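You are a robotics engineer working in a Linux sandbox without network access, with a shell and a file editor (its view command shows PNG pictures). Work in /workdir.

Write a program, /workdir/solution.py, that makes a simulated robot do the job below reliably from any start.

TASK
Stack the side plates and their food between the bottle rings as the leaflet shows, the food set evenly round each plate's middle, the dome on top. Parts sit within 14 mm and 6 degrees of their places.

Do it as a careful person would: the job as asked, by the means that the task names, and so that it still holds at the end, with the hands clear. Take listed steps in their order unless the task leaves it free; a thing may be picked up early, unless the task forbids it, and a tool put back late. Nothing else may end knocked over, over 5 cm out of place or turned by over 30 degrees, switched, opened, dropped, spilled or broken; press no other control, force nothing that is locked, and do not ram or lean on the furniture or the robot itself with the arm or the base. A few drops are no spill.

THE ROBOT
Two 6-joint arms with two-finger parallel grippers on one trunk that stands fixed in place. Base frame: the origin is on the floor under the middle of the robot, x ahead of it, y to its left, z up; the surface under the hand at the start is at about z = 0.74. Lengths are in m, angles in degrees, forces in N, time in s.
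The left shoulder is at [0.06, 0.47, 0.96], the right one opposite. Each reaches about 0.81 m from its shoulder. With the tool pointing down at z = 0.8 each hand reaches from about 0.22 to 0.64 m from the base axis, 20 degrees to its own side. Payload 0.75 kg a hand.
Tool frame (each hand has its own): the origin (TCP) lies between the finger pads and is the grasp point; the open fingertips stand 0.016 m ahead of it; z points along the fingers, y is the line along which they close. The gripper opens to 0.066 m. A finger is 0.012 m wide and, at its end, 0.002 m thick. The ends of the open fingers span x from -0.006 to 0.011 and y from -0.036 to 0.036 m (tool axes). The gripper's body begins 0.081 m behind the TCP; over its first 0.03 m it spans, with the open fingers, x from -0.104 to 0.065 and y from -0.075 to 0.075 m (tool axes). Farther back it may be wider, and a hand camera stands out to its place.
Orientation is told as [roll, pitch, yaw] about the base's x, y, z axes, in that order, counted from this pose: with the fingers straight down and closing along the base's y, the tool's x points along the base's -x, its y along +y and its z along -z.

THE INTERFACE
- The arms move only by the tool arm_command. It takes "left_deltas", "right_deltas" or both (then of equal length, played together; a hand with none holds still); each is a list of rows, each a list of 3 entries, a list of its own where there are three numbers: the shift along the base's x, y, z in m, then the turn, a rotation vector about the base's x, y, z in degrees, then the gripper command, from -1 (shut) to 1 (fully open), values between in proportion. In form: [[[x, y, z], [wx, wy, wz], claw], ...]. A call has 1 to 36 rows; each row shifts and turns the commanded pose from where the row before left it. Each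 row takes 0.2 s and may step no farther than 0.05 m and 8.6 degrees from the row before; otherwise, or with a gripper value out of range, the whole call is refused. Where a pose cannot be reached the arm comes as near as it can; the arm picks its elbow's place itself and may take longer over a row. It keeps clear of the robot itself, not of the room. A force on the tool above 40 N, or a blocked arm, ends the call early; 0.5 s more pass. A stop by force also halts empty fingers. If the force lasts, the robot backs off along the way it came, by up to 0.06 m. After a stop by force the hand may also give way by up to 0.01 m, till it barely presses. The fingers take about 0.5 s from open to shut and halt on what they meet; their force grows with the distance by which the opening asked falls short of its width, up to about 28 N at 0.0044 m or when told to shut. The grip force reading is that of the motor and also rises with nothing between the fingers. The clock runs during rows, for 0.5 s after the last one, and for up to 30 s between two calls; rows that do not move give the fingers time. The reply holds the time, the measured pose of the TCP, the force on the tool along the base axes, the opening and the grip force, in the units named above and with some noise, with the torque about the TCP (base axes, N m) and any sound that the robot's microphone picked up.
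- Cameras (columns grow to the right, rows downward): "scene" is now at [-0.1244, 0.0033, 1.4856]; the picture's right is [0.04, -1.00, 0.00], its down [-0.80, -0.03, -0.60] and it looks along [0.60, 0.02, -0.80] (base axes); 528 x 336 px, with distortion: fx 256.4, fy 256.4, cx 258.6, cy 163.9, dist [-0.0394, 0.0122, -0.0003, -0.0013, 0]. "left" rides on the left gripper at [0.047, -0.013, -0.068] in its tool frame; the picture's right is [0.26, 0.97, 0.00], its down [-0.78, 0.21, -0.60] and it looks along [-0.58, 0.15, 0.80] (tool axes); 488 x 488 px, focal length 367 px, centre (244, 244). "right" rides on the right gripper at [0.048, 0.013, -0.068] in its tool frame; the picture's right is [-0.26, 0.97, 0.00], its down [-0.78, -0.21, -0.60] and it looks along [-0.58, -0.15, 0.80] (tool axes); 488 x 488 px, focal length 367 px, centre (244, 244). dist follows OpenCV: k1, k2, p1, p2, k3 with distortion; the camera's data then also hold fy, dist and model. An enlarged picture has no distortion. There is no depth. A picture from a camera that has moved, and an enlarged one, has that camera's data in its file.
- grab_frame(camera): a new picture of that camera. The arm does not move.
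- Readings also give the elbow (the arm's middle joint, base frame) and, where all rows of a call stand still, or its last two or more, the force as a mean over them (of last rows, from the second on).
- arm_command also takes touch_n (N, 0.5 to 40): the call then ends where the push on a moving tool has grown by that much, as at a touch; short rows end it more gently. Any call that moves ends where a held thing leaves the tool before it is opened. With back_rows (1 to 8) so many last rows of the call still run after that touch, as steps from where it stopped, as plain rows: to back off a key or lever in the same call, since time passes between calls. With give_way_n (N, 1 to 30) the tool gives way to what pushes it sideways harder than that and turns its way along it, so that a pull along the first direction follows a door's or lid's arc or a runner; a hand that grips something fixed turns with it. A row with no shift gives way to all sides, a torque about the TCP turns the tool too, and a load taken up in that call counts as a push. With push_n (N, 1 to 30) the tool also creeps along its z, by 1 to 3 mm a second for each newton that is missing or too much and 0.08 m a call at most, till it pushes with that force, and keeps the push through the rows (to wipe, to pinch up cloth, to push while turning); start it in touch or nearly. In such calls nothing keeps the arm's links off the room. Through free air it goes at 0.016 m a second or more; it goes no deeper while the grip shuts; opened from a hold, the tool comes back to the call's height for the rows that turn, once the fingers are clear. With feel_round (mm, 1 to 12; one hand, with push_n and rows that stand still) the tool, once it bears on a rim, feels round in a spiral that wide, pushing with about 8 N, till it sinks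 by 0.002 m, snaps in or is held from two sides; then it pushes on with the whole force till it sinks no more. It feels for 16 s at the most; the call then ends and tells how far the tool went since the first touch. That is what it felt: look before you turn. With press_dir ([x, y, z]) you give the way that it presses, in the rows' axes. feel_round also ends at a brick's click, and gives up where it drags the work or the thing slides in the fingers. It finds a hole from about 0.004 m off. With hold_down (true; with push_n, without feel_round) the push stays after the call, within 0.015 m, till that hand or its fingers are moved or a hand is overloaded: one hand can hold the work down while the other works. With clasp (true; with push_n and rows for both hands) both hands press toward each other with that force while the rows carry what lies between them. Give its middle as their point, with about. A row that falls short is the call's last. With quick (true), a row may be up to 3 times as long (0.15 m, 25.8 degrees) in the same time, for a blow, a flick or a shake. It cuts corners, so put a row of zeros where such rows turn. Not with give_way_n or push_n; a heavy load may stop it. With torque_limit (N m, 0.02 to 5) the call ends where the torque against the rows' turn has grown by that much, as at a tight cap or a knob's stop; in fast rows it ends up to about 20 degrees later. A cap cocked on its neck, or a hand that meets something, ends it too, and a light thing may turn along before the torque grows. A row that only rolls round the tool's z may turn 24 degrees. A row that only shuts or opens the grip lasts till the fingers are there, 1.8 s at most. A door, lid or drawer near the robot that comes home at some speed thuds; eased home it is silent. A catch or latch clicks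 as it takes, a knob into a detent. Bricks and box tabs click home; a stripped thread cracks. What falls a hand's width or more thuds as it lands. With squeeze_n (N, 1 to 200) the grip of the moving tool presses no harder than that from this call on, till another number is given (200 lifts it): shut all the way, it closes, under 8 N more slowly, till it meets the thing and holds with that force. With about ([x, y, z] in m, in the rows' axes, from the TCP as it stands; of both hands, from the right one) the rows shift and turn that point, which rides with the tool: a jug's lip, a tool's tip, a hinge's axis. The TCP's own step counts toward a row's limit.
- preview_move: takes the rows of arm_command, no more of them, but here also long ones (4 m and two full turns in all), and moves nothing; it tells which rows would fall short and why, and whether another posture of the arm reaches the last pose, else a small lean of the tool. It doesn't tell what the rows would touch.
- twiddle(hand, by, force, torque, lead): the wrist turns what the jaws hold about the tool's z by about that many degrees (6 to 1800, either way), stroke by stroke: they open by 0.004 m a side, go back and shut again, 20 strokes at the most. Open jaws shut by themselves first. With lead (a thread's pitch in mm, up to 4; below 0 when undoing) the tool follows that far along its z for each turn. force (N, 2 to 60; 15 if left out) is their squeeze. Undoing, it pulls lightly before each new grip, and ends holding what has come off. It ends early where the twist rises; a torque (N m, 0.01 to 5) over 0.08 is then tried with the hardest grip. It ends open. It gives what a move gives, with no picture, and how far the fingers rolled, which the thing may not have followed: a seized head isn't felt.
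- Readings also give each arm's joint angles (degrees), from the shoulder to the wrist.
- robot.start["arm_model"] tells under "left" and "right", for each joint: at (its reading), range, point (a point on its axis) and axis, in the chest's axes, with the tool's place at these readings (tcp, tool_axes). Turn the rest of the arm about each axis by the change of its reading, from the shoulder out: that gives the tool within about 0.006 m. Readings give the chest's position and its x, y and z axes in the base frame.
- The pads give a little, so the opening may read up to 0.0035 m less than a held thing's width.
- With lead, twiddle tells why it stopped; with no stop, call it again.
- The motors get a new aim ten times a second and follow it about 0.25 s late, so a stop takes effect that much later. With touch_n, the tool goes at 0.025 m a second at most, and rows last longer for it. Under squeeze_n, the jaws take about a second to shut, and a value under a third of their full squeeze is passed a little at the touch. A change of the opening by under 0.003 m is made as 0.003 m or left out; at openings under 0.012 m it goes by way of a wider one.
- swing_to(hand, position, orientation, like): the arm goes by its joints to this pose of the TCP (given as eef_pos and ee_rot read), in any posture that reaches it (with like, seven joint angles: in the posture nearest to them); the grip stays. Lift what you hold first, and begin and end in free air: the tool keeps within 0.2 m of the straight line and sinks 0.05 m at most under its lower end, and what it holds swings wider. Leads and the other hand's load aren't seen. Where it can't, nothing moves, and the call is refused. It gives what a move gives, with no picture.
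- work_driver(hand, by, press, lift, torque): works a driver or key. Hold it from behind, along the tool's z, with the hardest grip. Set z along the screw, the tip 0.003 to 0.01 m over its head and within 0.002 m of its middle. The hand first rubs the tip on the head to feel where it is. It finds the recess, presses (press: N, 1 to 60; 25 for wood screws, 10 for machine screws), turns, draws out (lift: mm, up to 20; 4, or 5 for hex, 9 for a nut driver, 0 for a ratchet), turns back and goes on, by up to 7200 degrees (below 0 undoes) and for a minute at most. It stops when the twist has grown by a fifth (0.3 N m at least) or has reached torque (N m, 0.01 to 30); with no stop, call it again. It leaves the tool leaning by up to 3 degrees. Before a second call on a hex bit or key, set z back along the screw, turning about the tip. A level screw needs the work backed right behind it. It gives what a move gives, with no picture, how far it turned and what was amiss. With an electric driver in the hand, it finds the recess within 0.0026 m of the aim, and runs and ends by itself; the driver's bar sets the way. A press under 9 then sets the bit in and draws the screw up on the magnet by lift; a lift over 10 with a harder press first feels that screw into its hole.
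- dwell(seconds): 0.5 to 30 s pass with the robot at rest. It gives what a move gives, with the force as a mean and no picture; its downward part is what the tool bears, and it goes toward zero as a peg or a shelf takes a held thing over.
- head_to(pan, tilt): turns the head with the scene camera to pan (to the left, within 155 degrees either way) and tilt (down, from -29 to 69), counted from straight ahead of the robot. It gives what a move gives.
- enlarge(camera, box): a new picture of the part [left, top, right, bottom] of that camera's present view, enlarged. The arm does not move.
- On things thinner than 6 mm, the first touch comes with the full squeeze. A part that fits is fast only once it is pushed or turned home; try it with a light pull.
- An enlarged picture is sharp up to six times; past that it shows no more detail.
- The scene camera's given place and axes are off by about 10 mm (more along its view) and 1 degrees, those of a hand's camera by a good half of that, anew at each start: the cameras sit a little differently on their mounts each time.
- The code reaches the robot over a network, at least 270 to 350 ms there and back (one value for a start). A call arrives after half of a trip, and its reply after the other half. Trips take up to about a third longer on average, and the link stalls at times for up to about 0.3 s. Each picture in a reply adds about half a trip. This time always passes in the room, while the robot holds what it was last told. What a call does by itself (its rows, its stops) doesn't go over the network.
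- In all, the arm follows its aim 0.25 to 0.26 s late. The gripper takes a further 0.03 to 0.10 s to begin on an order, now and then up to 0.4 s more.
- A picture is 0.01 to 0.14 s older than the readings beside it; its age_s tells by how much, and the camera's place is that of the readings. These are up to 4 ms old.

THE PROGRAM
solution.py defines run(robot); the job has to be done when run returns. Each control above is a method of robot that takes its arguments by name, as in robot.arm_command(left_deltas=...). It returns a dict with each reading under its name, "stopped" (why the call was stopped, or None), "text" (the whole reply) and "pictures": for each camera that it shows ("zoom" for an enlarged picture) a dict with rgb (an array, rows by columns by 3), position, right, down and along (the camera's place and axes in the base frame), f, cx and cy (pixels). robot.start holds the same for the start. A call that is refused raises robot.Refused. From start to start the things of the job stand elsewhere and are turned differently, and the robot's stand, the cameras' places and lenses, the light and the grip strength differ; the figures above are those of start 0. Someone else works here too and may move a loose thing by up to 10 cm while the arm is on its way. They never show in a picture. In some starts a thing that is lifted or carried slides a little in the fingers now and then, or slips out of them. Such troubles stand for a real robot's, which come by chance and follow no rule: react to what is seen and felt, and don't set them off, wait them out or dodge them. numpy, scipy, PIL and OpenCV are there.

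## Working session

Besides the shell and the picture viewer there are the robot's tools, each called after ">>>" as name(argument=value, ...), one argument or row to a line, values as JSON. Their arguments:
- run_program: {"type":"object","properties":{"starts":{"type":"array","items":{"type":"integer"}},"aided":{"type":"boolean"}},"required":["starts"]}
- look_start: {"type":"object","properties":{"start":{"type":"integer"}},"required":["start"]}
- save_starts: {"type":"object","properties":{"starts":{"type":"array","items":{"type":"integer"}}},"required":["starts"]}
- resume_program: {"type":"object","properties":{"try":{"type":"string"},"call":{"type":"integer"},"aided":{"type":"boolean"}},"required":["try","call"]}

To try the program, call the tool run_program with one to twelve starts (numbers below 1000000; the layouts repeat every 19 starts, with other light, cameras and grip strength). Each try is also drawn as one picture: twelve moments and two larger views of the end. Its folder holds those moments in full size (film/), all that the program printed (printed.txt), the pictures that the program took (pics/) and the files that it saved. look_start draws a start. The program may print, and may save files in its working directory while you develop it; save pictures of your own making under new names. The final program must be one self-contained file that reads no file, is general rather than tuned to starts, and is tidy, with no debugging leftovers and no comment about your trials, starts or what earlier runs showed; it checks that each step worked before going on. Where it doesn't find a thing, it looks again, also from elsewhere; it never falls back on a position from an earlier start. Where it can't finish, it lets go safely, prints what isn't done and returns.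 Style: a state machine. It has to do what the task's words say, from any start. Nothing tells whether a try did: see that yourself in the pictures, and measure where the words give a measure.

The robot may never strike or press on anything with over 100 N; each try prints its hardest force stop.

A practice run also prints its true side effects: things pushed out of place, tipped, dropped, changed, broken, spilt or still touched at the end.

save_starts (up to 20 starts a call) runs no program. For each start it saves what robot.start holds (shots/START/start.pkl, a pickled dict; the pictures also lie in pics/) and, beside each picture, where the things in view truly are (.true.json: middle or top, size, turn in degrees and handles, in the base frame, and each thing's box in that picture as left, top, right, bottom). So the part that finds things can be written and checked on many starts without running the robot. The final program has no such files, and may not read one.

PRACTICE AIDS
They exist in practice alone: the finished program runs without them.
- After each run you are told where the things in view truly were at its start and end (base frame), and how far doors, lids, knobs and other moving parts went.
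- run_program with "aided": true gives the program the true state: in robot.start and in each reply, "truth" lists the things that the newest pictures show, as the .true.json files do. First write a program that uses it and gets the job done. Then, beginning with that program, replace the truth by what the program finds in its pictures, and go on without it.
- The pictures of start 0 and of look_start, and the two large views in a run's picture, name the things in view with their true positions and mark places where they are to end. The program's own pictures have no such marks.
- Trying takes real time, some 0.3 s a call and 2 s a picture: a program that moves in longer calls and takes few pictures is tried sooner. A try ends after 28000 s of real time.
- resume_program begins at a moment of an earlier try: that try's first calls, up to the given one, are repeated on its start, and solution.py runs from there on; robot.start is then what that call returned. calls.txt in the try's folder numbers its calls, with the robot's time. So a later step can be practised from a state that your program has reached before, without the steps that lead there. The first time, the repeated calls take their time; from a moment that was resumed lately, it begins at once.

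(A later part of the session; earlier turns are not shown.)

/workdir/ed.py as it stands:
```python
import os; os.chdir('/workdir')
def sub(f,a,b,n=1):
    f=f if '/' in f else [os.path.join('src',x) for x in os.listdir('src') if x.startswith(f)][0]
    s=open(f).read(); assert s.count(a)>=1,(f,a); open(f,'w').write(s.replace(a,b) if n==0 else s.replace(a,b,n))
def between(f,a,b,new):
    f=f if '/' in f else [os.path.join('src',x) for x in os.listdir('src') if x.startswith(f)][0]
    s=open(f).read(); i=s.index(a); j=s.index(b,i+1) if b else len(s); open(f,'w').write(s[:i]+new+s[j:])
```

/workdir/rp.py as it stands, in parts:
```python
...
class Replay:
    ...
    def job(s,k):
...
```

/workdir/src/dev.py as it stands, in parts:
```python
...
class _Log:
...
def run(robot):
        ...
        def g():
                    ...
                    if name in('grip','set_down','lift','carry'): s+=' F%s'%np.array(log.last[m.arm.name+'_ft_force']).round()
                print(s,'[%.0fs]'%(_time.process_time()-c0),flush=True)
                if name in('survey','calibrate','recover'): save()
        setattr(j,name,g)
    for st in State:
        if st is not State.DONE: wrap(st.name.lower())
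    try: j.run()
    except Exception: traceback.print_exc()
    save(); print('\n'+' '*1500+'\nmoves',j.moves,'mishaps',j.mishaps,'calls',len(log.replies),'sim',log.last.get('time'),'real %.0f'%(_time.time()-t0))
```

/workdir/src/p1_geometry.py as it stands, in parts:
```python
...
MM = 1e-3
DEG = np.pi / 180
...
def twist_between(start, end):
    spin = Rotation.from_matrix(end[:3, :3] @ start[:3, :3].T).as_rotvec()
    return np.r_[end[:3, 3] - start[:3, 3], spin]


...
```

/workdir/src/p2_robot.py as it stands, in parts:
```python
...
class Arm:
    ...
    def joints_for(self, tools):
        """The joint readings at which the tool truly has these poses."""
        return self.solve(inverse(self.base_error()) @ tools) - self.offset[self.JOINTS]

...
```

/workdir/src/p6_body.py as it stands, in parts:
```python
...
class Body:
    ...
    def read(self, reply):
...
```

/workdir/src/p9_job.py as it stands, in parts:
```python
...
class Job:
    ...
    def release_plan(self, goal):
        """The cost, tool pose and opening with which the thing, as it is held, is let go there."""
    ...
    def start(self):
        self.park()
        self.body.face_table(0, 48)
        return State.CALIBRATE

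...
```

>>> run_program(
  starts=[0,4,11,1,2,9],
  aided=true,
)

```text
start 0: the program did not end by itself; ended at 235 s after 59 calls; force stops 0; side effects: none; picture: runs/012_start0/film.png
truly, at the start (base frame, m): navy side plate middle [0.574, -0.143, 0.75], turned -88.0 degrees; pale blue side plate middle [0.58, 0.109, 0.75], turned -91.0 degrees; patterned side plate middle [0.69, -0.382, 0.75], turned -89.0 degrees; bottle ring middle [0.46, 0.328, 0.77], turned -84.0 degrees; bottle ring middle [0.372, 0.134, 0.77], turned -93.0 degrees; bottle dome middle [0.447, -0.439, 0.792], turned 107.0 degrees; apple piece middle [0.407, -0.063, 0.764], turned -94.0 degrees; apple piece middle [0.351, -0.065, 0.764], turned -94.0 degrees; apple piece middle [0.412, -0.148, 0.764], turned -88.0 degrees; brownie middle [0.299, -0.131, 0.758], turned 86.0 degrees; brownie middle [0.433, -0.294, 0.76], turned -157.0 degrees; mini pepper middle [0.354, -0.215, 0.761], turned 5.0 degrees; mini pepper middle [0.311, -0.295, 0.752], turned 112.0 degrees; snack board middle [0.381, -0.154, 0.745], turned -88.0 degrees
truly, at the end (base frame, m): navy side plate middle [0.574, -0.143, 0.75], turned -88.0 degrees; pale blue side plate middle [0.58, 0.109, 0.75], turned -91.0 degrees; patterned side plate middle [0.69, -0.382, 0.75], turned -89.0 degrees; bottle ring middle [0.46, 0.328, 0.77], turned -84.0 degrees; bottle ring middle [0.372, 0.134, 0.77], turned -93.0 degrees; bottle dome middle [0.447, -0.439, 0.792], turned 107.0 degrees; apple piece middle [0.407, -0.063, 0.764], turned -94.0 degrees; apple piece middle [0.351, -0.065, 0.764], turned -94.0 degrees; apple piece middle [0.412, -0.148, 0.764], turned -88.0 degrees; brownie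 middle [0.299, -0.131, 0.758], turned 86.0 degrees; brownie middle [0.433, -0.294, 0.76], turned -157.0 degrees; mini pepper middle [0.354, -0.215, 0.761], turned 5.0 degrees; mini pepper middle [0.311, -0.295, 0.752], turned 112.0 degrees; snack board middle [0.381, -0.154, 0.745], turned -88.0 degrees
  0 c0   start    [0s]
  1 c4   calibrate n=14 pale(-1 1 -1 y0 t0/0) navy(-3 -1 -0 y0 t0/0) patt(-0 -2 -2 y0 t0/0) bott(-1 1 -1 y-1 t0/0) bott(-2 2 0 y-1 t0/0) dome(-0 -3 -2 y-0 t0/0) boar - appl(-3 0 -1 y-1 t0/0) appl(-3 -0 -1 y-2 t0/0) appl(-3 -0 -1 y-1 t0/0) brow(-4 0 1 y2 t21/18) brow(-3 -1 -1 y1 t23/20) pepp(-3 -0 -0 y1 t0/5) pepp(-3 -1 -1 y0 t0/39)
   left [-0.5 -0.4 -0.1  1.2  0.5 -2.1  1.   2.3 -0.1  0.1  0.5 -0.1  9.5  4.5 -0.9  0.  -0.  -0.1]
   right [ -1.    0.7  -0.4   3.1   1.5  -2.5   0.4  -3.    1.4   0.2  -0.3  -0.1   2.1   2.1 -10.9  -0.   -0.3  -0.1]
   head [-9.5  1.9  1.9 -0.2 -0.7  0.4] [159s]
  2 c58  decide   right navy plate cost 2.5 w4/20 to [ 52.1 -62.7  75. ] [0s]

start 4: the program ran to its end; ended at 1537 s after 763 calls; force stops 1, the hardest at 40 N; side effects: none; picture: runs/012_start4/film.png
truly, at the start (base frame, m): navy side plate middle [0.591, 0.033, 0.75], turned -71.0 degrees; pale blue side plate middle [0.592, 0.299, 0.75], turned -77.0 degrees; patterned side plate middle [0.589, -0.245, 0.75], turned 77.0 degrees; bottle ring middle [0.385, 0.44, 0.77], turned -87.0 degrees; bottle ring middle [0.378, 0.214, 0.77], turned -89.0 degrees; bottle dome middle [0.379, -0.262, 0.792], turned -85.0 degrees; apple piece middle [0.412, 0.085, 0.764], turned -95.0 degrees; apple piece middle [0.356, 0.085, 0.764], turned -95.0 degrees; apple piece middle [0.414, 0.0, 0.764], turned -90.0 degrees; brownie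 middle [0.307, 0.007, 0.759], turned 91.0 degrees; brownie middle [0.415, -0.09, 0.763], turned -85.0 degrees; mini pepper middle [0.354, -0.065, 0.761], turned 4.0 degrees; mini pepper middle [0.354, -0.113, 0.761], turned 6.0 degrees; snack board middle [0.383, -0.005, 0.745], turned -90.0 degrees; stacking leaflet middle [0.851, 0.365, 0.873], turned -92.0 degrees
truly, at the end (base frame, m): navy side plate middle [0.5, -0.455, 0.75], turned 131.0 degrees; pale blue side plate middle [0.592, 0.299, 0.75], turned -77.0 degrees; patterned side plate middle [0.589, -0.245, 0.75], turned 77.0 degrees; bottle ring middle [0.385, 0.44, 0.77], turned -87.0 degrees; bottle ring middle [0.5, -0.1, 0.77], turned -68.0 degrees; bottle dome middle [0.379, -0.262, 0.792], turned -85.0 degrees; apple piece middle [0.478, -0.471, 0.76], turned -60.0 degrees; apple piece middle [0.503, -0.423, 0.76], turned -179.0 degrees; apple piece middle [0.53, -0.471, 0.76], turned 61.0 degrees; brownie middle [0.291, 0.01, 0.758], turned 88.0 degrees; brownie middle [0.398, -0.084, 0.763], turned -87.0 degrees; mini pepper middle [0.337, -0.056, 0.761], turned 2.0 degrees; mini pepper middle [0.336, -0.105, 0.761], turned 5.0 degrees
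3 -3 -0 y1 t0/0) open 18.0 [0s]
127 c713 survey   n=14 navy(-5 -3 -0 y0 t0/0) bott(1 4 -1 y-0 t0/0) [1s]
128 c719 decide   right bottle ring cost 0.6 w2/18 to [52.1 -7.5 77. ] [0s]
129 c719 approach bott(-1 -3 -0 y0 t0/0) open 66.0 [0s]
130 c723 grip     bott(-1 -3 -0 y0 t0/0) open 1.7 F[ 9.  0. -0.] [0s]
131 c731 lift     bott(-2 -3 0 y1 t1/1) open 1.7 F[-1.  1. -6.] [0s]
132 c734 carry    bott(-0 -1 -0 y0 t2/2) open 1.7 F[-9. -8. -0.] [0s]
133 c742 set_down bott(8 17 -37 y8 t3/0) open 13.9 goal-err bott(21 25 0 y8 t0/0) F[-2. -1. -4.] [0s]
134 c755 check    bott(-0 -0 0 y-0 t0/0) open 66.0 goal-err bott(21 25 0 y8 t0/0) [0s]
135 c758 survey   n=14 navy(-5 -3 -0 y0 t0/0) bott(1 4 -1 y-0 t0/0) [1s]
136 c763 decide   [0s]
Not done (no hand can bring the apple piece to its place). Still to be stacked: apple piece, bottle ring, pale blue plate, brownie, brownie, bottle ring, patterned plate, pepper, pepper, dome.
137 c763 finish   [0s]

                                                                                                                                                                                                                                                                                                                                                                                                                                                                                                                                                                                                                                                                                                                                                                                                                                                                                                                                                                                                                                                                                                                                                                                                                                                                                                                                                                                                                                                                                                            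                                                
moves 20 mishaps 12 calls 764 sim 1534.2 real 1925

start 11: the program did not end by itself; ended at 170 s after 55 calls; force stops 0; side effects: none; picture: runs/012_start11/film.png
truly, at the start (base frame, m): navy side plate middle [0.551, -0.148, 0.75], turned -92.0 degrees; pale blue side plate middle [0.532, 0.102, 0.75], turned -78.0 degrees; patterned side plate middle [0.581, -0.468, 0.75], turned -84.0 degrees; bottle ring middle [0.326, 0.228, 0.77], turned -88.0 degrees; bottle ring middle [0.322, 0.011, 0.77], turned -95.0 degrees; bottle dome middle [0.337, -0.56, 0.792], turned -48.0 degrees; apple piece middle [0.363, -0.116, 0.764], turned -96.0 degrees; apple piece middle [0.307, -0.116, 0.764], turned -96.0 degrees; apple piece middle [0.365, -0.201, 0.764], turned -90.0 degrees; brownie middle [0.288, -0.194, 0.763], turned 56.0 degrees; brownie middle [0.365, -0.291, 0.763], turned -85.0 degrees; mini pepper middle [0.568, -0.304, 0.751], turned 11.0 degrees; mini pepper middle [0.294, -0.277, 0.761], turned 87.0 degrees; snack board middle [0.333, -0.205, 0.745], turned -90.0 degrees
truly, at the end (base frame, m): navy side plate middle [0.551, -0.148, 0.75], turned -92.0 degrees; pale blue side plate middle [0.532, 0.102, 0.75], turned -78.0 degrees; patterned side plate middle [0.581, -0.468, 0.75], turned -84.0 degrees; bottle ring middle [0.326, 0.228, 0.77], turned -88.0 degrees; bottle ring middle [0.322, 0.011, 0.77], turned -95.0 degrees; bottle dome middle [0.337, -0.56, 0.792], turned -48.0 degrees; apple piece middle [0.363, -0.116, 0.764], turned -96.0 degrees; apple piece middle [0.307, -0.116, 0.764], turned -96.0 degrees; apple piece middle [0.365, -0.201, 0.764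], turned -90.0 degrees; brownie middle [0.288, -0.194, 0.763], turned 56.0 degrees; brownie middle [0.365, -0.291, 0.763], turned -85.0 degrees; mini pepper middle [0.568, -0.304, 0.751], turned 11.0 degrees; mini pepper middle [0.294, -0.277, 0.761], turned 87.0 degrees
  0 c0   start    [0s]

start 1: the program ran to its end; ended at 1180 s after 574 calls; force stops 0; side effects: none; picture: runs/012_start1/film.png
truly, at the start (base frame, m): navy side plate middle [0.608, -0.136, 0.75], turned -98.0 degrees; pale blue side plate middle [0.603, 0.184, 0.75], turned 95.0 degrees; patterned side plate middle [0.593, -0.416, 0.75], turned -97.0 degrees; bottle ring middle [0.392, 0.276, 0.77], turned -88.0 degrees; bottle ring middle [0.383, 0.106, 0.77], turned 93.0 degrees; bottle dome middle [0.388, -0.404, 0.792], turned -79.0 degrees; apple piece middle [0.419, -0.042, 0.764], turned -102.0 degrees; apple piece middle [0.363, -0.036, 0.764], turned -102.0 degrees; apple piece middle [0.411, -0.126, 0.764], turned -97.0 degrees; brownie middle [0.303, -0.105, 0.758], turned -105.0 degrees; brownie middle [0.402, -0.216, 0.763], turned -91.0 degrees; mini pepper middle [0.344, -0.184, 0.761], turned -3.0 degrees; mini pepper middle [0.339, -0.232, 0.761], turned 0.0 degrees; snack board middle [0.38, -0.128, 0.745], turned -96.0 degrees
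truly, at the end (base frame, m): navy side plate middle [0.455, -0.601, 0.75], turned 130.0 degrees; pale blue side plate middle [0.458, -0.6, 0.816], turned -38.0 degrees; patterned side plate middle [0.458, -0.601, 0.882], turned -127.0 degrees; bottle ring middle [0.458, -0.599, 0.842], turned -89.0 degrees; bottle ring middle [0.452, -0.602, 0.776], turned 92.0 degrees; bottle dome middle [0.463, -0.603, 0.93], turned -90.0 degrees; apple piece middle [0.427, -0.616, 0.76], turned -58.0 degrees; apple piece middle [0.453, -0.57, 0.76], turned 180.0 degrees; brownie middle [0.435, -0.599, 0.825], turned -90.0 degrees; mini pepper middle [0.437, -0.604, 0.889], turned 90.0 degrees; mini pepper middle [0.479, -0.603, 0.889], turned -90.0 degrees
13/5) brow(10 -1 3 y0 t0/0) [1s]
114 c540 decide   right dome cost 0.2 w41/57 to [ 46.8 -60.4  93. ] [1s]
115 c540 approach dome(12 -1 2 y-1 t2/0) open 66.0 [0s]
116 c545 grip     dome(12 -3 2 y-1 t2/0) open 39.6 F[ 1.  0. -0.] [0s]
117 c551 lift     dome(11 -1 2 y-1 t2/0) open 39.6 F[-1. -1. -7.] [0s]
118 c554 carry    dome(7 -2 3 y0 t0/2) open 39.6 F[14. -3.  3.] [1s]
119 c558 set_down dome(7 -2 3 y-0 t1/0) open 52.5 goal-err dome(5 -1 0 y0 t0/0) F[-1.  1. -6.] [0s]
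120 c566 check    dome(7 -1 4 y0 t2/0) open 65.3 goal-err dome(5 -1 0 y0 t0/0) [0s]
121 c569 survey   n=14 pale(11 -1 2 y0 t0/0) navy(15 -3 -0 y0 t3/0) patt(10 -3 3 y0 t1/0) bott(11 -1 3 y-1 t0/0) bott(13 -2 2 y-0 t2/0) dome(7 -1 4 y0 t2/0) appl(14 -2 2 y0 t0/0) appl(16 -4 -2 y-2 t0/0) appl(11 -1 3 y-2 t0/0) brow(11 -1 3 y-1 t0/0) brow(10 -1 3 y0 t0/0) pepp(10 -3 3 y0 t0/5) pepp(10 -2 2 y-1 t13/5) [1s]
122 c574 decide   [0s]
The stack is complete.
123 c574 finish   [0s]

                                                                                                                                                                                                                                                                                                                                                                                                                                                                                                                                                                                                                                                                                                                                                                                                                                                                                                                                                                                                                                                                                                                                                                                                                                                                                                                                                                                                                                                                                                                                                            
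moves 15 mishaps 0 calls 575 sim 1178.1 real 1731

start 2: the program ran to its end; ended at 1263 s after 601 calls; force stops 0; side effects: none; picture: runs/012_start2/film.png
truly, at the start (base frame, m): navy side plate middle [0.579, -0.071, 0.75], turned -4.0 degrees; pale blue side plate middle [0.585, 0.209, 0.75], turned -84.0 degrees; patterned side plate middle [0.572, -0.363, 0.75], turned -94.0 degrees; bottle ring middle [0.379, 0.326, 0.77], turned -117.0 degrees; bottle ring middle [0.384, 0.12, 0.77], turned -98.0 degrees; bottle dome middle [0.383, -0.383, 0.792], turned -94.0 degrees; apple piece middle [0.412, -0.015, 0.764], turned -95.0 degrees; apple piece middle [0.356, -0.015, 0.764], turned -95.0 degrees; apple piece middle [0.414, -0.1, 0.764], turned -90.0 degrees; brownie middle [0.353, -0.1, 0.763], turned -90.0 degrees; brownie middle [0.374, -0.229, 0.763], turned 173.0 degrees; mini pepper middle [0.309, -0.212, 0.754], turned -90.0 degrees; mini pepper middle [0.295, -0.057, 0.751], turned -91.0 degrees; snack board middle [0.383, -0.105, 0.745], turned -90.0 degrees
truly, at the end (base frame, m): navy side plate middle [0.478, -0.571, 0.75], turned -122.0 degrees; pale blue side plate middle [0.474, -0.57, 0.816], turned 145.0 degrees; patterned side plate middle [0.47, -0.565, 0.882], turned -124.0 degrees; bottle ring middle [0.473, -0.567, 0.842], turned 1.0 degrees; bottle ring middle [0.476, -0.571, 0.776], turned 90.0 degrees; bottle dome middle [0.473, -0.569, 0.93], turned -90.0 degrees; apple piece middle [0.45, -0.587, 0.76], turned -61.0 degrees; apple piece middle [0.475, -0.54, 0.76], turned -180.0 degrees; brownie middle [0.449, -0.57, 0.825], turned -90.0 degrees; mini pepper middle [0.451, -0.569,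 0.89], turned 91.0 degrees; mini pepper middle [0.492, -0.567, 0.889], turned -89.0 degrees
 appl(4 -4 2 y1 t0/0) brow(5 -5 2 y-0 t0/0) [1s]
131 c570 decide   right dome cost 0.2 w41/57 to [ 47.6 -57.3  93. ] [1s]
132 c570 approach dome(4 -5 1 y0 t0/0) open 66.0 [0s]
133 c574 grip     dome(4 -6 1 y0 t0/0) open 39.6 F[ 3. -1.  2.] [0s]
134 c579 lift     dome(4 -5 1 y-0 t1/0) open 39.6 F[-2. -1. -6.] [0s]
135 c582 carry    dome(3 -6 2 y0 t0/0) open 39.6 F[ 2. -0. -4.] [1s]
136 c587 set_down dome(2 -5 2 y-0 t1/0) open 52.7 goal-err dome(3 -4 0 y0 t0/0) F[-1.  1. -5.] [0s]
137 c593 check    dome(2 -5 3 y-0 t0/0) open 65.5 goal-err dome(3 -4 0 y0 t0/0) [0s]
138 c596 survey   n=14 pale(3 -5 2 y0 t1/0) navy(2 -6 2 y0 t1/0) patt(6 -8 1 y0 t0/0) bott(5 -6 2 y-0 t0/0) bott(3 -6 2 y0 t0/0) dome(2 -5 3 y-0 t0/0) appl(3 -7 1 y-0 t0/0) appl(4 -6 2 y-1 t0/0) brow(4 -5 2 y0 t0/0) appl(4 -4 2 y1 t0/0) brow(5 -5 2 y-0 t0/0) pepp(4 -7 1 y-0 t0/5) pepp(7 -7 -1 y-0 t0/39) [1s]
139 c601 decide   [0s]
The stack is complete.
140 c601 finish   [0s]

                                                                                                                                                                                                                                                                                                                                                                                                                                                                                                                                                                                                                                                                                                                                                                                                                                                                                                                                                                                                                                                                                                                                                                                                                                                                                                                                                                                                              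                                                                                                                                              
moves 17 mishaps 3 calls 602 sim 1261.0 real 1787

start 9: the program ran to its end; ended at 1283 s after 670 calls; force stops 0; side effects: none; picture: runs/012_start9/film.png
truly, at the start (base frame, m): navy side plate middle [0.577, 0.021, 0.75], turned -86.0 degrees; pale blue side plate middle [0.573, 0.313, 0.75], turned -91.0 degrees; patterned side plate middle [0.615, -0.252, 0.75], turned -143.0 degrees; bottle ring middle [0.376, 0.407, 0.77], turned -81.0 degrees; bottle ring middle [0.382, 0.233, 0.77], turned -103.0 degrees; bottle dome middle [0.387, -0.268, 0.792], turned -78.0 degrees; apple piece middle [0.424, 0.088, 0.764], turned -100.0 degrees; apple piece middle [0.368, 0.092, 0.764], turned -100.0 degrees; apple piece middle [0.419, 0.003, 0.764], turned -95.0 degrees; brownie middle [0.338, 0.013, 0.763], turned -27.0 degrees; brownie middle [0.443, -0.143, 0.76], turned -77.0 degrees; mini pepper middle [0.354, -0.057, 0.761], turned -1.0 degrees; mini pepper middle [0.351, -0.105, 0.761], turned 2.0 degrees; snack board middle [0.388, 0.001, 0.745], turned -94.0 degrees; stacking leaflet middle [0.81, 0.362, 0.873], turned -88.0 degrees
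truly, at the end (base frame, m): navy side plate middle [0.484, -0.459, 0.75], turned 144.0 degrees; pale blue side plate middle [0.481, -0.455, 0.816], turned -178.0 degrees; patterned side plate middle [0.489, -0.458, 0.882], turned -180.0 degrees; bottle ring middle [0.487, -0.46, 0.776], turned -90.0 degrees; bottle ring middle [0.483, -0.452, 0.842], turned -90.0 degrees; bottle dome middle [0.492, -0.46, 0.93], turned -91.0 degrees; apple piece middle [0.461, -0.476, 0.76], turned -60.0 degrees; apple piece middle [0.485, -0.43, 0.76], turned -178.0 degrees; brownie middle [0.457, -0.456, 0.825], turned -90.0 degrees; mini pepper middle [0.471, -0.461, 0.889], turned 89.0 degrees; mini pepper middle [0.511, -0.459, 0.889], turned -91.0 degrees
-2 2 0 y1 t0/5) open 27.2 F[-1. -2. -5.] [0s]
138 c618 carry    pepp(-2 2 -1 y0 t0/5) open 27.2 F[11.  1. -0.] [1s]
139 c622 set_down pepp(-2 2 -0 y1 t0/5) open 39.2 goal-err pepp(-3 2 -0 y1 t0/5) F[-1.  0. -5.] [0s]
140 c629 check    pepp(-1 1 -2 y0 t0/5) open 66.1 goal-err pepp(-3 2 -0 y1 t0/5) [0s]
141 c632 survey   n=14  [1s]
142 c637 decide   right dome cost 0.2 w41/57 to [ 48.9 -45.9  93. ] [1s]
143 c637 approach dome(-2 2 0 y0 t0/0) open 66.1 [0s]
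144 c641 grip     dome(-3 2 0 y0 t0/0) open 39.8 F[-5. -4.  1.] [0s]
145 c648 lift     dome(-2 1 0 y0 t0/0) open 39.8 F[-0. -1. -6.] [0s]
146 c651 carry    dome(-2 0 0 y1 t0/0) open 39.8 F[13.  1.  3.] [1s]
147 c655 set_down dome(-2 0 -2 y1 t0/0) open 52.9 goal-err dome(-3 1 0 y1 t0/0) F[-1.  0. -6.] [0s]
148 c662 check    dome(-3 0 0 y0 t0/0) open 65.8 goal-err dome(-3 1 0 y1 t0/0) [0s]
149 c665 survey   n=14  [1s]
150 c670 decide   [0s]
The stack is complete.
151 c670 finish   [0s]

                                                                                                                                                                                                                                                                                                                                                                                                                                                                                                                                                                                                                                                                                                                                                                                                                                                                                                                                                                                                                                                                                                                                                                                                                                                                                                                                                                                                                                                                                                                                                            
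moves 19 mishaps 1 calls 671 sim 1281.4 real 1819
```

```bash
cd /workdir; dmesg 2>/dev/null | tail -5; free -m; python3 - <<'E'
from ed import *
sub('dev',"print('\\n'+' '*1500+'\\nmoves'","print('moves'")
E
for s in 1 2 4 9; do echo == $s; sed -n 2,5p runs/012_start$s/printed.txt | cut -c1-400; grep -B3 '^[a-z_]*: ' runs/012_start$s/printed.txt | cut -c1-170 | head -60; done
```

```text
               total        used        free      shared  buff/cache   available
Mem:            3984         329        3593          13         283        3654
Swap:              0           0           0
== 1
  1 c4   calibrate n=14 pale(19 3 6 y0 t3/0) navy(21 -1 3 y0 t3/0) patt(24 -5 0 y0 t0/0) bott(19 5 0 y0 t0/0) bott(17 3 0 y0 t0/0) dome(14 -1 0 y-1 t0/0) boar - appl(15 1 -0 y-4 t0/0) appl(17 0 -0 y-6 t0/0) appl(17 1 -0 y-1 t0/0) brow(16 -0 0 y-2 t0/0) brow(13 0 1 y-3 t23/18) pepp(14 0 -0 y-1 t0/5) pepp(15 -0 -0 y-1 t0/5)
   left [-0.1  0.5  0.   0.  -2.2  1.4  3.7  3.5 -4.6 -0.  -1.9 -0.   0.2  0.3 -8.9  0.   0.3  0.4]
   right [-0.5  0.1 -0.   0.9 -1.1  1.6  4.8 -0.6 -6.4  0.2 -1.4 -0.1 -7.6 -3.3  4.8  0.1 -0.   0.2]
   head [-21.1  -8.1  -3.2  -0.1   0.3   0. ] [161s]
== 2
  1 c4   calibrate n=14 pale(5 -2 0 y0 t1/0) navy(7 -4 -1 y0 t1/0) patt(10 -7 -2 y0 t0/0) bott(4 -1 -2 y0 t0/0) bott(5 -3 -2 y-0 t0/0) dome(6 -7 -2 y0 t0/0) boar - appl(5 -4 -1 y-4 t0/0) appl(6 -3 -2 y-1 t0/0) appl(6 -4 -2 y-5 t0/0) brow(5 -4 -1 y-1 t0/0) brow(5 -5 -1 y-1 t0/0) pepp(4 -4 -0 y-0 t0/5) pepp(5 -6 -3 y0 t0/49)
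   left [ 1.1  0.1 -0.6 -4.  -0.2  0.7  0.5  2.5 -4.2 -0.5 -0.   0.1 -2.1  0.7  1.6 -0.4  0.1  0. ]
   right [-0.1  0.5 -0.7 -0.3 -0.3  0.6 -1.  -3.4 -0.3 -0.1 -0.4 -0.  -0.6 -0.8 -3.5 -1.  -0.2  0.1]
   head [ 1.4  1.  -1.2  0.3 -0.   0. ] [174s]
 28 c153 grip     appl(6 -5 -2 y-1 t0/0) open 25.8 F[-6. -8.  2.] [0s]
 29 c158 lift     appl(6 -3 -2 y-1 t1/0) open 25.8 F[-2. -2. -5.] [0s]
 30 c161 carry    appl(-96 362 29 y-21 t1/0) open 0.0 F[ 0. -0. -0.] [0s]
carry: stopped in row 23 (right hand): the held thing left the tool; the commanded pose is now the measured one
 31 c162 recover  appl(-96 362 29 y-21 t1/0) open 0.0 [0s]
recover: the apple piece is no longer between the fingers
 32 c165 recover  appl(-96 362 29 y-21 t1/0) open 0.0 [0s]
recover: the apple piece is no longer between the fingers
== 4
  1 c4   calibrate n=14 pale(1 1 -1 y0 t1/0) navy(-0 0 -0 y0 t0/0) patt(2 -2 -2 y0 t0/0) bott(1 4 -1 y-0 t0/0) bott(1 2 -2 y-1 t0/0) dome(0 -2 -2 y-0 t0/0) boar - appl(-0 0 -1 y-4 t0/0) appl(-0 -0 -1 y-5 t0/0) appl(-1 -1 -1 y-6 t0/0) brow(-1 -0 -0 y-0 t0/0) brow(-2 0 -0 y-4 t24/23) pepp(-1 -0 -0 y-0 t0/5) pepp(-1 -0 -0 y-1 t0/5)
   left [-0.8  0.1 -0.3  2.6 -0.4  2.4 -2.3  1.   1.  -0.   0.3 -0.1 -6.3 -2.5  8.4 -0.3 -0.2 -0.3]
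   right [-0.2 -0.4  0.5  0.1 -0.5  1.1 -1.3  1.4  0.9 -0.3  0.1 -0.  -1.3 -0.4 -2.4  0.2  0.3  0. ]
   head [ 7.9 -9.  -1.7  0.6 -0.4 -0.1] [145s]
  4 c60  grip     navy(1 0 -2 y0 t1/0) open 4.8 F[-11. -12.   5.] [0s]
  5 c65  lift     navy(1 -0 -2 y0 t1/1) open 4.8 F[  3.   4. -11.] [0s]
  6 c68  carry    navy(-31 40 10 y0 t1/0) open 0.0 F[-3. -3. -1.] [0s]
carry: stopped in row 14 (right hand): the held thing left the tool; the commanded pose is now the measured one
  7 c69  recover  navy(-31 40 10 y0 t1/0) open 0.0 [0s]
recover: the navy plate is no longer between the fingers
  8 c72  recover  navy(-31 40 10 y0 t1/0) open 0.0 [0s]
recover: the navy plate is no longer between the fingers
--
 19 c122 decide   right apple piece cost 1.6 w28/44 to [ 50.1 -47.3  75.9] [0s]
 20 c122 approach appl(1 1 -1 y-0 t0/0) open 66.0 [0s]
 21 c138 grip     appl(-3 -6 -1 y-0 t0/0) open 44.2 F[ -5. -17.  27.] [0s]
grip: the fingers do not get down round the apple piece
--
 64 c369 decide   right apple piece cost 0.4 w28/44 to [ 44.9 -47.3  75.9] [0s]
 65 c369 approach appl(-2 -1 -0 y-0 t0/0) open 66.0 [0s]
 66 c375 grip     appl(-2 -1 -0 y-0 t0/0) open 44.4 F[-4. -3.  8.] [0s]
grip: the fingers do not get down round the apple piece
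--
 69 c396 decide   right apple piece cost 0.4 w28/44 to [ 44.9 -47.3  75.9] [0s]
 70 c396 approach appl(-1 -2 -0 y-1 t0/0) open 66.0 [0s]
 71 c402 grip     appl(-3 -2 -0 y-1 t0/0) open 43.9 F[-9. -2. 16.] [0s]
grip: the fingers do not get down round the apple piece
--
 74 c423 decide   right apple piece cost 0.8 w28/44 to [ 45.4 -47.   75.9] [0s]
 75 c423 approach appl(-1 -1 -0 y-1 t0/0) open 66.0 [0s]
 76 c431 grip     appl(-2 -1 -0 y0 t0/0) open 42.7 F[-13.   2.  26.] [0s]
grip: the fingers do not get down round the apple piece
--
 79 c452 decide   right apple piece cost 1.2 w28/44 to [ 45.4 -47.   75.9] [0s]
 80 c452 approach appl(-2 -1 -1 y-0 t0/0) open 66.0 [1s]
 81 c468 grip     appl(-2 -1 -1 y-0 t0/0) open 43.2 F[-1.  1. 17.] [0s]
grip: the fingers do not get down round the apple piece
--
 84 c489 decide   right apple piece cost 0.8 w28/44 to [ 46.2 -47.1  75.9] [0s]
 85 c489 approach appl(-2 -1 -0 y-0 t0/0) open 66.0 [0s]
 86 c497 grip     appl(-2 -1 -0 y-0 t0/0) open 44.4 F[-10.   2.  20.] [0s]
grip: the fingers do not get down round the apple piece
--
 89 c518 decide   right apple piece cost 0.8 w28/44 to [ 46.2 -47.1  75.9] [0s]
 90 c518 approach appl(-1 -1 -1 y-0 t0/0) open 66.0 [1s]
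 91 c532 grip     appl(-2 -1 -1 y-0 t0/0) open 43.2 F[-10.   2.  23.] [0s]
grip: the fingers do not get down round the apple piece
--
118 c672 decide   right bottle ring cost 0.6 w2/18 to [52.1 -7.5 77. ] [0s]
119 c672 approach bott(-1 -3 -0 y-0 t0/0) open 65.8 [0s]
120 c678 grip     bott(-6 -3 -0 y-0 t0/0) open 17.8 F[ 1.  1. -4.] [0s]
grip: the fingers do not get down round the bottle ring
--
123 c699 decide   right bottle ring cost 0.6 w2/18 to [52.1 -7.5 77. ] [0s]
124 c699 approach bott(-2 -3 -0 y-0 t0/0) open 66.0 [0s]
125 c703 grip     bott(-2 -3 5 y1 t0/0) open 18.0 F[-4.  0.  7.] [0s]
grip: stopped in row 8 (right hand): the force on the tool passed its limit at 40 N (the readings are from after the stop); the commanded pose is now the measured one
== 9
  1 c4   calibrate n=14 pale(-2 4 1 y0 t1/0) navy(0 3 -2 y0 t0/0) patt(-1 2 -1 y0 t0/0) bott(-1 6 0 y-0 t0/0) bott(-1 4 -0 y-0 t0/0) dome(-1 -0 -2 y-0 t0/0) boar - appl(-2 3 -1 y-2 t0/0) appl(-1 3 -1 y-3 t0/0) appl(-1 2 -2 y-5 t0/0) brow(-3 2 -1 y1 t0/0) brow(-0 1 -3 y5 t27/21) pepp(-1 1 -2 y-0 t0/5) pepp(-1 1 -2 y1 t0/5)
   left [ 0.6 -0.4 -0.5 -1.8  1.7  1.   0.9  5.1  2.5  0.1  0.8  0.1  2.4  6.3 -5.1  0.3  0.1  0. ]
   right [-0.8 -0.1 -0.4  2.9  1.2 -0.9  0.5 -1.9 -0.7  0.2  0.3 -0.1 -8.2 -2.6 15.1 -0.1 -0.  -0.5]
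   head [-4.  -7.1  4.8 -0.7  0.1  0.3] [163s]
  9 c91  survey   n=14 pale(-2 4 1 y0 t1/0) bott(-1 6 0 y-0 t0/0) bott(-1 4 -0 y-0 t0/0) appl(-1 2 -2 y-5 t0/0) brow(-0 1 -3 y5 t27/21) [1s]
 10 c96  decide   right navy plate cost 2.3 w4/20 to [ 48.9 -45.9  75. ] [0s]
 11 c96  approach navy(52 70 -1 y0 t0/0) open 66.1 [0s]
approach: the navy plate is not where it was seen
```

View /workdir/runs/012_start9/film.png

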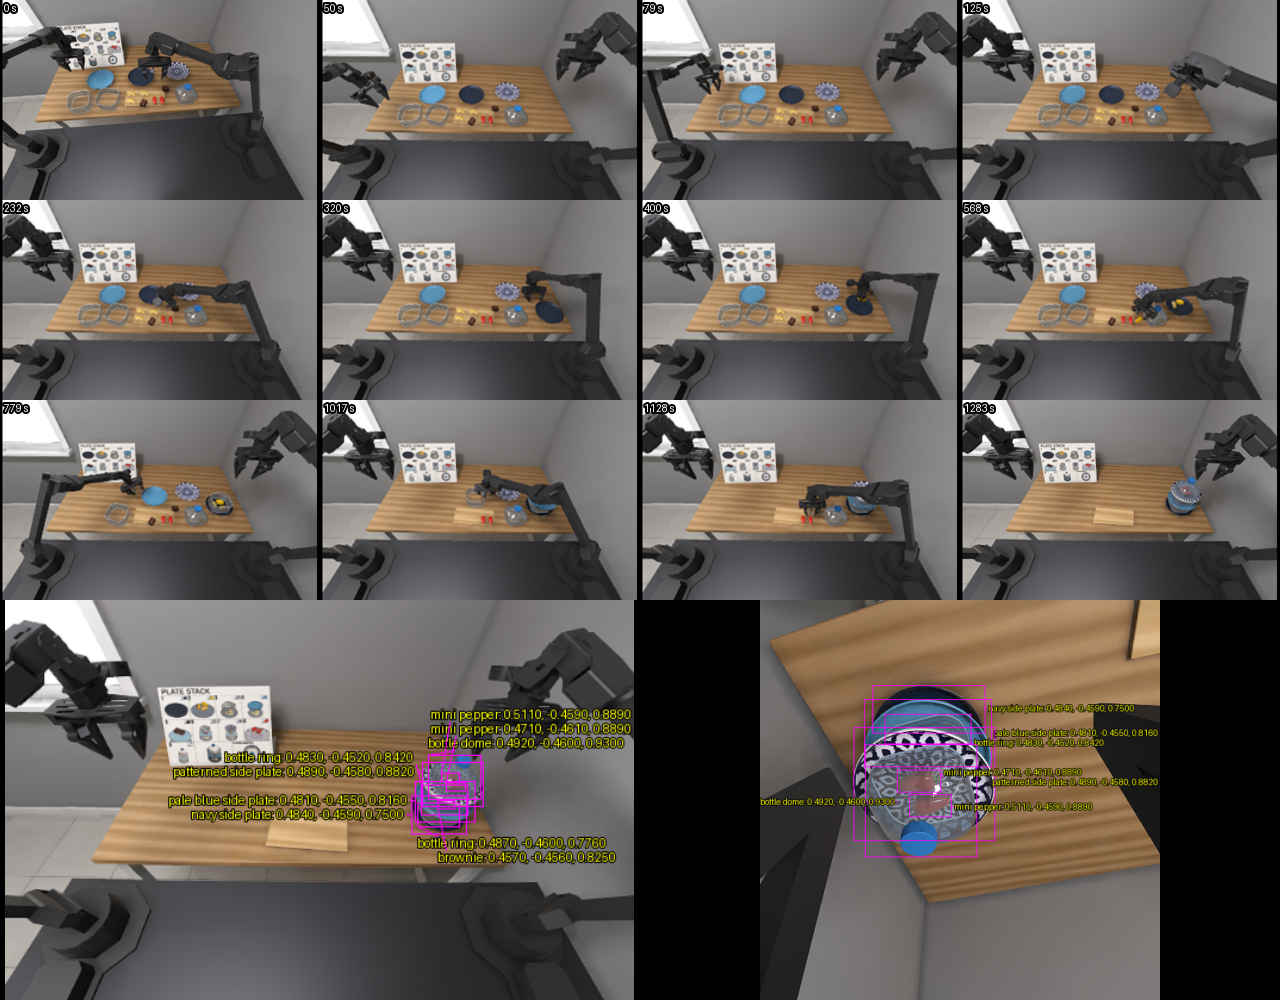

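```bash
cd /workdir && sed -n '10,125p' runs/012_start4/printed.txt | grep -v 'recover\|survey' | cut -c1-130 | head -75; cat > t_q.py <<'E'
from rp import *
r=Replay(sys.argv[1])
for k in eval(sys.argv[2]):
    j=r.job(k); m=j.move; a=m.arm; g=m.start@m.hold if r.snaps[k]['state'] in('grip','approach') else j.release_plan(m.goal)[1]; print(k,'joints',a.joints_for(g)/DEG,'sag',a.sag/DEG,'lean',np.arccos(-g[2,2])/DEG)
    for i in range(r.snaps[k]['call'],r.snaps[k+1]['call']):
        q=r.replies[i]
        if 'left_width' in q:
            j.body.read(q); print('  ',i,len(q['kw'][a.name+'_deltas']),(twist_between(g,a.tool)/np.r_[[MM]*3,[DEG]*3]).round(1),((a.joints-a.joints_for(g))/DEG).round(1),q[a.name+'_ft_force'])
E
python3 t_q.py 012_start4 20,21,66
```

```text
  6 c68  carry    navy(-31 40 10 y0 t1/0) open 0.0 F[-3. -3. -1.] [0s]
carry: stopped in row 14 (right hand): the held thing left the tool; the commanded pose is now the measured one
 11 c84  decide   right navy plate cost 2.5 w4/20 to [ 47.3 -45.9  75. ] [0s]
 12 c84  approach navy(1 -1 -1 y0 t1/0) open 66.0 [0s]
 13 c88  grip     navy(4 -4 -3 y0 t1/1) open 3.8 F[-10. -10.   5.] [0s]
 14 c93  lift     navy(3 -1 -2 y0 t1/1) open 3.8 F[ 15.  13. -10.] [0s]
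 15 c96  carry    navy(-2 -2 -1 y0 t1/1) open 3.8 F[-12.  -6.  -1.] [1s]
 16 c101 set_down navy(-0 -3 -2 y0 t1/0) open 15.8 goal-err navy(-3 -3 0 y0 t0/0) F[-1. -2. -6.] [0s]
 17 c114 check    navy(-1 -2 0 y0 t0/0) open 66.0 goal-err navy(-3 -3 0 y0 t0/0) [0s]
 19 c122 decide   right apple piece cost 1.6 w28/44 to [ 50.1 -47.3  75.9] [0s]
 20 c122 approach appl(1 1 -1 y-0 t0/0) open 66.0 [0s]
 21 c138 grip     appl(-3 -6 -1 y-0 t0/0) open 44.2 F[ -5. -17.  27.] [0s]
grip: the fingers do not get down round the apple piece
 24 c159 decide   right apple piece cost 1.3 w28/44 to [ 50.1 -47.3  75.9] [1s]
 25 c159 approach appl(1 1 -3 y-0 t0/0) open 66.0 [0s]
 26 c163 grip     appl(4 -1 -3 y-0 t0/0) open 26.4 F[-4. -8.  2.] [0s]
 27 c169 lift     appl(2 1 -3 y-0 t0/1) open 26.4 F[ 2.  2. -6.] [0s]
 28 c172 carry    appl(-2 -0 1 y-2 t2/8) open 26.4 F[ 1. -1. -4.] [1s]
 29 c188 set_down appl(-1 -3 2 y-2 t2/0) open 40.6 goal-err appl(-5 -3 -1 y-2 t0/0) F[ 2. -0. -5.] [0s]
 30 c198 check    appl(-2 -2 0 y-1 t0/0) open 66.0 goal-err appl(-5 -3 -1 y-2 t0/0) [0s]
 32 c206 decide   right apple piece cost 4.5 w28/44 to [ 47.5 -42.8  75.9] [1s]
 33 c206 approach appl(1 2 -2 y0 t0/0) open 66.0 [0s]
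 34 c211 grip     appl(3 2 -2 y0 t0/0) open 26.6 F[ 6. 10.  0.] [0s]
 35 c218 lift     appl(1 -1 -2 y-2 t7/0) open 26.6 F[ 5.  8. -5.] [0s]
 36 c221 carry    appl(-2 -2 1 y-3 t2/6) open 26.4 F[ 6. -2. -3.] [0s]
 37 c229 set_down appl(-2 -5 2 y-3 t3/0) open 39.6 goal-err appl(-4 -15 -1 y-6 t0/0) F[ 8.  0. -5.] [0s]
 38 c242 check    appl(-2 -2 -0 y-0 t0/0) open 65.5 goal-err appl(-4 -15 -1 y-6 t0/0) [0s]
 40 c250 decide   right apple piece cost 0.4 w28/44 to [ 47.5 -42.8  75.9] [0s]
 41 c250 approach appl(-1 -2 0 y-0 t0/0) open 65.5 [0s]
 42 c255 grip     appl(-1 -2 0 y-0 t0/0) open 25.0 F[-4.  0.  1.] [0s]
 43 c264 lift     appl(-0 -2 0 y-2 t1/1) open 25.0 F[-1.  0. -6.] [0s]
 44 c267 carry    appl(-1 -1 1 y-1 t1/1) open 25.0 F[4. 0. 3.] [0s]
 45 c270 set_down appl(-1 -2 1 y-1 t1/0) open 40.1 goal-err appl(-2 -3 -1 y-2 t0/0) F[-1.  0. -6.] [0s]
 46 c279 check    appl(-1 -2 0 y-0 t0/0) open 66.0 goal-err appl(-2 -3 -1 y-2 t0/0) [0s]
 48 c287 decide   left apple piece cost 7.9 w28/44 to [47.3  2.9 75.4] [1s]
 49 c287 approach appl(-0 1 -2 y-2 t0/0) open 66.0 [0s]
 50 c291 grip     appl(-1 2 -2 y-1 t0/0) open 26.9 F[ 4. -2.  4.] [0s]
 51 c297 lift     appl(1 1 -4 y-0 t0/0) open 26.9 F[ 4. -2. -6.] [0s]
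 52 c300 carry    appl(-1 2 -3 y0 t0/0) open 26.9 F[-4.  4.  1.] [1s]
 53 c306 set_down appl(-2 2 3 y-0 t0/0) open 39.8 goal-err appl(-2 2 -1 y0 t0/0) F[ 0. -1. -5.] [0s]
 54 c313 check    appl(-1 1 -0 y-1 t0/0) open 66.0 goal-err appl(-2 2 -1 y0 t0/0) [0s]
 56 c321 decide   right apple piece cost 3.2 w28/44 to [ 44.9 -47.3  75.9] [0s]
 57 c321 approach appl(-1 -2 -0 y-1 t0/0) open 66.0 [0s]
 58 c326 grip     appl(-2 -2 -0 y-1 t0/0) open 26.4 F[-8. -8.  4.] [0s]
 59 c337 lift     appl(0 -1 -1 y-1 t0/0) open 26.4 F[12. 16. -5.] [0s]
 60 c340 carry    appl(-2 -1 1 y-0 t2/2) open 26.4 F[ 1.  0. -5.] [1s]
 61 c348 set_down appl(-5 -3 0 y3 t2/0) open 36.5 goal-err appl(-10 -9 -1 y2 t0/0) F[ 5.  1. -5.] [0s]
 62 c361 check    appl(-2 -1 -0 y-0 t0/0) open 66.0 goal-err appl(-10 -9 -1 y2 t0/0) [0s]
 64 c369 decide   right apple piece cost 0.4 w28/44 to [ 44.9 -47.3  75.9] [0s]
 65 c369 approach appl(-2 -1 -0 y-0 t0/0) open 66.0 [0s]
 66 c375 grip     appl(-2 -1 -0 y-0 t0/0) open 44.4 F[-4. -3.  8.] [0s]
grip: the fingers do not get down round the apple piece
 69 c396 decide   right apple piece cost 0.4 w28/44 to [ 44.9 -47.3  75.9] [0s]
 70 c396 approach appl(-1 -2 -0 y-1 t0/0) open 66.0 [0s]
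 71 c402 grip     appl(-3 -2 -0 y-1 t0/0) open 43.9 F[-9. -2. 16.] [0s]
grip: the fingers do not get down round the apple piece
 74 c423 decide   right apple piece cost 0.8 w28/44 to [ 45.4 -47.   75.9] [0s]
 75 c423 approach appl(-1 -1 -0 y-1 t0/0) open 66.0 [0s]
 76 c431 grip     appl(-2 -1 -0 y0 t0/0) open 42.7 F[-13.   2.  26.] [0s]
grip: the fingers do not get down round the apple piece
 79 c452 decide   right apple piece cost 1.2 w28/44 to [ 45.4 -47.   75.9] [0s]
 80 c452 approach appl(-2 -1 -1 y-0 t0/0) open 66.0 [1s]
 81 c468 grip     appl(-2 -1 -1 y-0 t0/0) open 43.2 F[-1.  1. 17.] [0s]
grip: the fingers do not get down round the apple piece
 84 c489 decide   right apple piece cost 0.8 w28/44 to [ 46.2 -47.1  75.9] [0s]
 85 c489 approach appl(-2 -1 -0 y-0 t0/0) open 66.0 [0s]
 86 c497 grip     appl(-2 -1 -0 y-0 t0/0) open 44.4 F[-10.   2.  20.] [0s]
grip: the fingers do not get down round the apple piece
 89 c518 decide   right apple piece cost 0.8 w28/44 to [ 46.2 -47.1  75.9] [0s]
 90 c518 approach appl(-1 -1 -1 y-0 t0/0) open 66.0 [1s]
 91 c532 grip     appl(-2 -1 -1 y-0 t0/0) open 43.2 F[-10.   2.  23.] [0s]
grip: the fingers do not get down round the apple piece
 94 c553 decide   right apple piece cost 0.8 w28/44 to [ 46.9 -47.3  75.9] [0s]
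 95 c553 approach appl(-2 -1 -0 y-1 t0/0) open 66.0 [0s]
 96 c561 grip     appl(-11 -6 -0 y-1 t0/0) open 27.6 F[-1. -0. 21.] [0s]
20 joints [ 48.7839  56.4104  55.4455  13.3487  62.4784 138.5628] sag [ 2.6825  2.3225 -4.     -3.7838  2.8838  1.7218] lean 13.394771746679524
   123 30 [-16.8  -8.2  17.5  -4.7  -3.5   2.2] [ 2.7 -4.7  5.  -6.6  0.6  3.2] [-9.4, -12.9, 1.4]
   124 9 [ -3.2 -20.5  28.7  -0.7   0.3  -0.2] [-1.1 -6.3  6.5 -0.2  0.7 -0.6] [-0.3, 0.0, -5.2]
   125 6 [ -1.2 -20.7  26.3  -1.1   0.9  -1. ] [-1.3 -5.5  5.4 -0.2  1.5  0.1] [-11.0, -11.5, 1.5]
   126 6 [ -3.7 -19.4  25.3  -1.5   0.8  -0.5] [-0.9 -5.3  5.1 -0.6  1.8  0.1] [-0.5, -1.3, -4.4]
   127 6 [ -3.6 -17.1  32.1  -0.6   0.7  -0.4] [-0.9 -6.   5.3  0.   1.7 -0.2] [1.0, 1.5, -4.6]
   128 5 [ -1.3 -18.6  32.   -0.6   0.2  -0.6] [-1.1 -6.1  5.6 -0.4  1.3 -0.1] [-10.3, -11.4, 0.8]
   131 4 [  1.1 -16.6  27.   -0.7   0.5   5.5] [-1.4 -3.7  1.8  0.1  4.2 -6.2] [-7.7, -9.6, 2.0]
   132 6 [  0.1 -17.9  22.   -1.2   1.1   5. ] [-1.4 -3.1  1.7  0.1  4.4 -5.7] [-11.2, -11.7, 1.4]
   133 7 [  0.6 -18.9  22.9  -1.    0.6   5.3] [-1.4 -3.7  2.5 -0.   3.7 -6.1] [0.5, 1.9, -5.3]
   134 7 [ -0.1 -19.8  21.3  -1.4   0.7   4.8] [-1.4 -3.6  2.6 -0.3  3.7 -5.5] [-6.8, -7.9, -0.6]
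   135 7 [ -2.4 -18.7  21.1  -1.1   1.    5.5] [-1.3 -3.6  2.8  0.2  3.7 -6.2] [-10.0, -12.1, 2.0]
   136 7 [ -0.3 -18.2  20.   -1.5   0.8   5.1] [-1.3 -3.1  1.9 -0.3  4.1 -5.5] [-6.3, -7.5, 0.9]
21 joints [ 48.5357  58.3726  51.5505  13.6398  65.7029 132.6586] sag [-0.9166  1.9535 -4.      1.8531  4.     -0.6633] lean 13.36931255110149
   139 2 [ -2.6 -20.2  20.3  -1.6   0.8  -1. ] [-1.  -5.   5.7 -0.6  0.9  0.4] [-8.6, -10.0, 0.9]
   140 5 [ -4.3 -16.2   9.5  -1.    0.7  -0.9] [-0.7 -3.9  5.8 -0.1 -0.7 -0. ] [-11.9, -12.2, 2.5]
   141 7 [ -5.6 -18.8   3.7  -1.4   0.7  -0.6] [-0.7 -3.7  6.6 -0.3 -1.4 -0.4] [-5.7, -5.3, -0.5]
   142 8 [ -4.5 -17.2   9.   -1.1   0.6  -1. ] [-0.7 -4.1  6.2 -0.2 -1.   0.1] [-1.9, -2.8, -4.4]
   143 7 [ -4.8 -18.8   7.4  -1.3   0.6  -1.2] [-0.8 -4.2  6.7 -0.3 -1.3  0.3] [-6.3, -5.9, -1.4]
   144 7 [ -4.7 -17.7   7.9  -1.2   0.7  -0.8] [-0.7 -3.9  6.2 -0.2 -0.9 -0.1] [-11.5, -12.3, 2.5]
   145 7 [ -3.6 -18.    8.6  -1.2   0.6  -0.6] [-0.8 -3.9  6.  -0.3 -0.8 -0.3] [-11.5, -13.8, 1.5]
   146 6 [ 3.9 -8.  -2.5  0.4 -0.5 -2.1] [-0.7 -1.6  3.7  0.1 -3.   0.7] [-9.1, -14.1, 18.3]
   147 5 [ 4.5 -7.2 -2.8  0.5 -0.9 -1.3] [-0.7 -1.4  3.5 -0.  -3.1 -0.1] [-8.0, -15.1, 30.0]
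   148 4 [ 5.2 -5.3 -3.1  0.8 -1.4 -1. ] [-0.5 -1.3  3.3 -0.1 -3.6 -0.3] [-9.3, -18.3, 29.0]
   149 4 [ 5.1 -4.2 -3.   1.  -1.6 -1.3] [-0.4 -1.4  3.5 -0.2 -4.1  0.1] [-7.5, -15.9, 27.2]
   150 5 [ 5.7 -2.8 -2.8  0.9 -1.6 -1.3] [-0.4 -1.   2.7 -0.3 -3.6  0.3] [2.9, -7.4, 27.9]
   151 4 [ 5.3 -1.3 -3.1  1.4 -2.  -0.8] [-0.3 -1.2  3.1 -0.1 -4.4 -0.4] [-4.7, -16.7, 26.6]
66 joints [  1.8325  32.8792 103.267   -3.184   49.5818  64.8036] sag [ 1.3179  0.5081 -4.     -1.8769  4.      1.903 ] lean 5.945277524409557
   376 2 [ 6.6  3.  46.3 -0.  -1.3 -0.1] [ 0.4 -5.7 -1.3  0.2  5.7  0.1] [-3.4, -0.8, -1.2]
   377 4 [ 8.7  2.5 31.2  0.1 -1.9  0.5] [ 0.3 -3.8 -1.   0.1  2.9 -0.4] [2.3, 0.1, 2.3]
   378 4 [ 7.9  0.7 32.   0.1 -2.   0. ] [ 0.  -4.1 -0.7  0.2  2.8 -0.2] [8.2, 0.7, -4.8]
   379 4 [ 7.6  1.5 31.9  0.3 -1.9 -0.2] [ 0.  -4.1 -0.7  0.4  2.9 -0.2] [2.6, -0.6, -2.7]
   380 4 [ 7.4  4.1 31.9 -0.1 -1.8  0.4] [ 0.6 -4.1 -0.7 -0.   2.9  0.1] [6.1, -0.9, -2.8]
   381 3 [ 6.5  3.1 32.2  0.2 -1.5  0.2] [ 0.3 -4.1 -0.7  0.4  3.2 -0.3] [-1.8, 1.2, -1.8]
   382 3 [ 8.1  0.6 32.1  0.3 -2.1 -0.2] [-0.1 -4.1 -0.6  0.4  2.7 -0.3] [3.5, 1.2, -1.9]
   383 8 [ 4.6 -0.7 -1.4 -0.  -1.9  0. ] [-0.1 -0.1  0.5 -0.2 -2.3  0.2] [-5.2, 0.2, 12.2]
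   384 3 [ 4.9 -0.7 -1.5  0.2 -2.   0.1] [-0.2 -0.1  0.5  0.1 -2.4 -0.3] [-6.7, -1.5, 10.4]
   385 3 [ 4.9 -0.8 -1.5  0.3 -1.9  0.1] [-0.2 -0.1  0.4  0.2 -2.2 -0.4] [-10.2, -2.7, 13.4]
   386 3 [ 5.  -0.5 -1.3 -0.4 -1.7 -0.1] [ 0.1 -0.   0.3 -0.6 -2.   0.7] [-9.8, -3.8, 14.0]
   387 3 [ 5.6 -0.4 -1.7  0.4 -1.8  0.2] [-0.2  0.1  0.2  0.3 -2.1 -0.6] [-6.1, -2.9, 13.5]
   388 3 [ 5.5 -0.3 -1.6  0.2 -1.8  0.1] [-0.1  0.1  0.2  0.1 -2.  -0.3] [-4.2, -2.9, 7.6]
```

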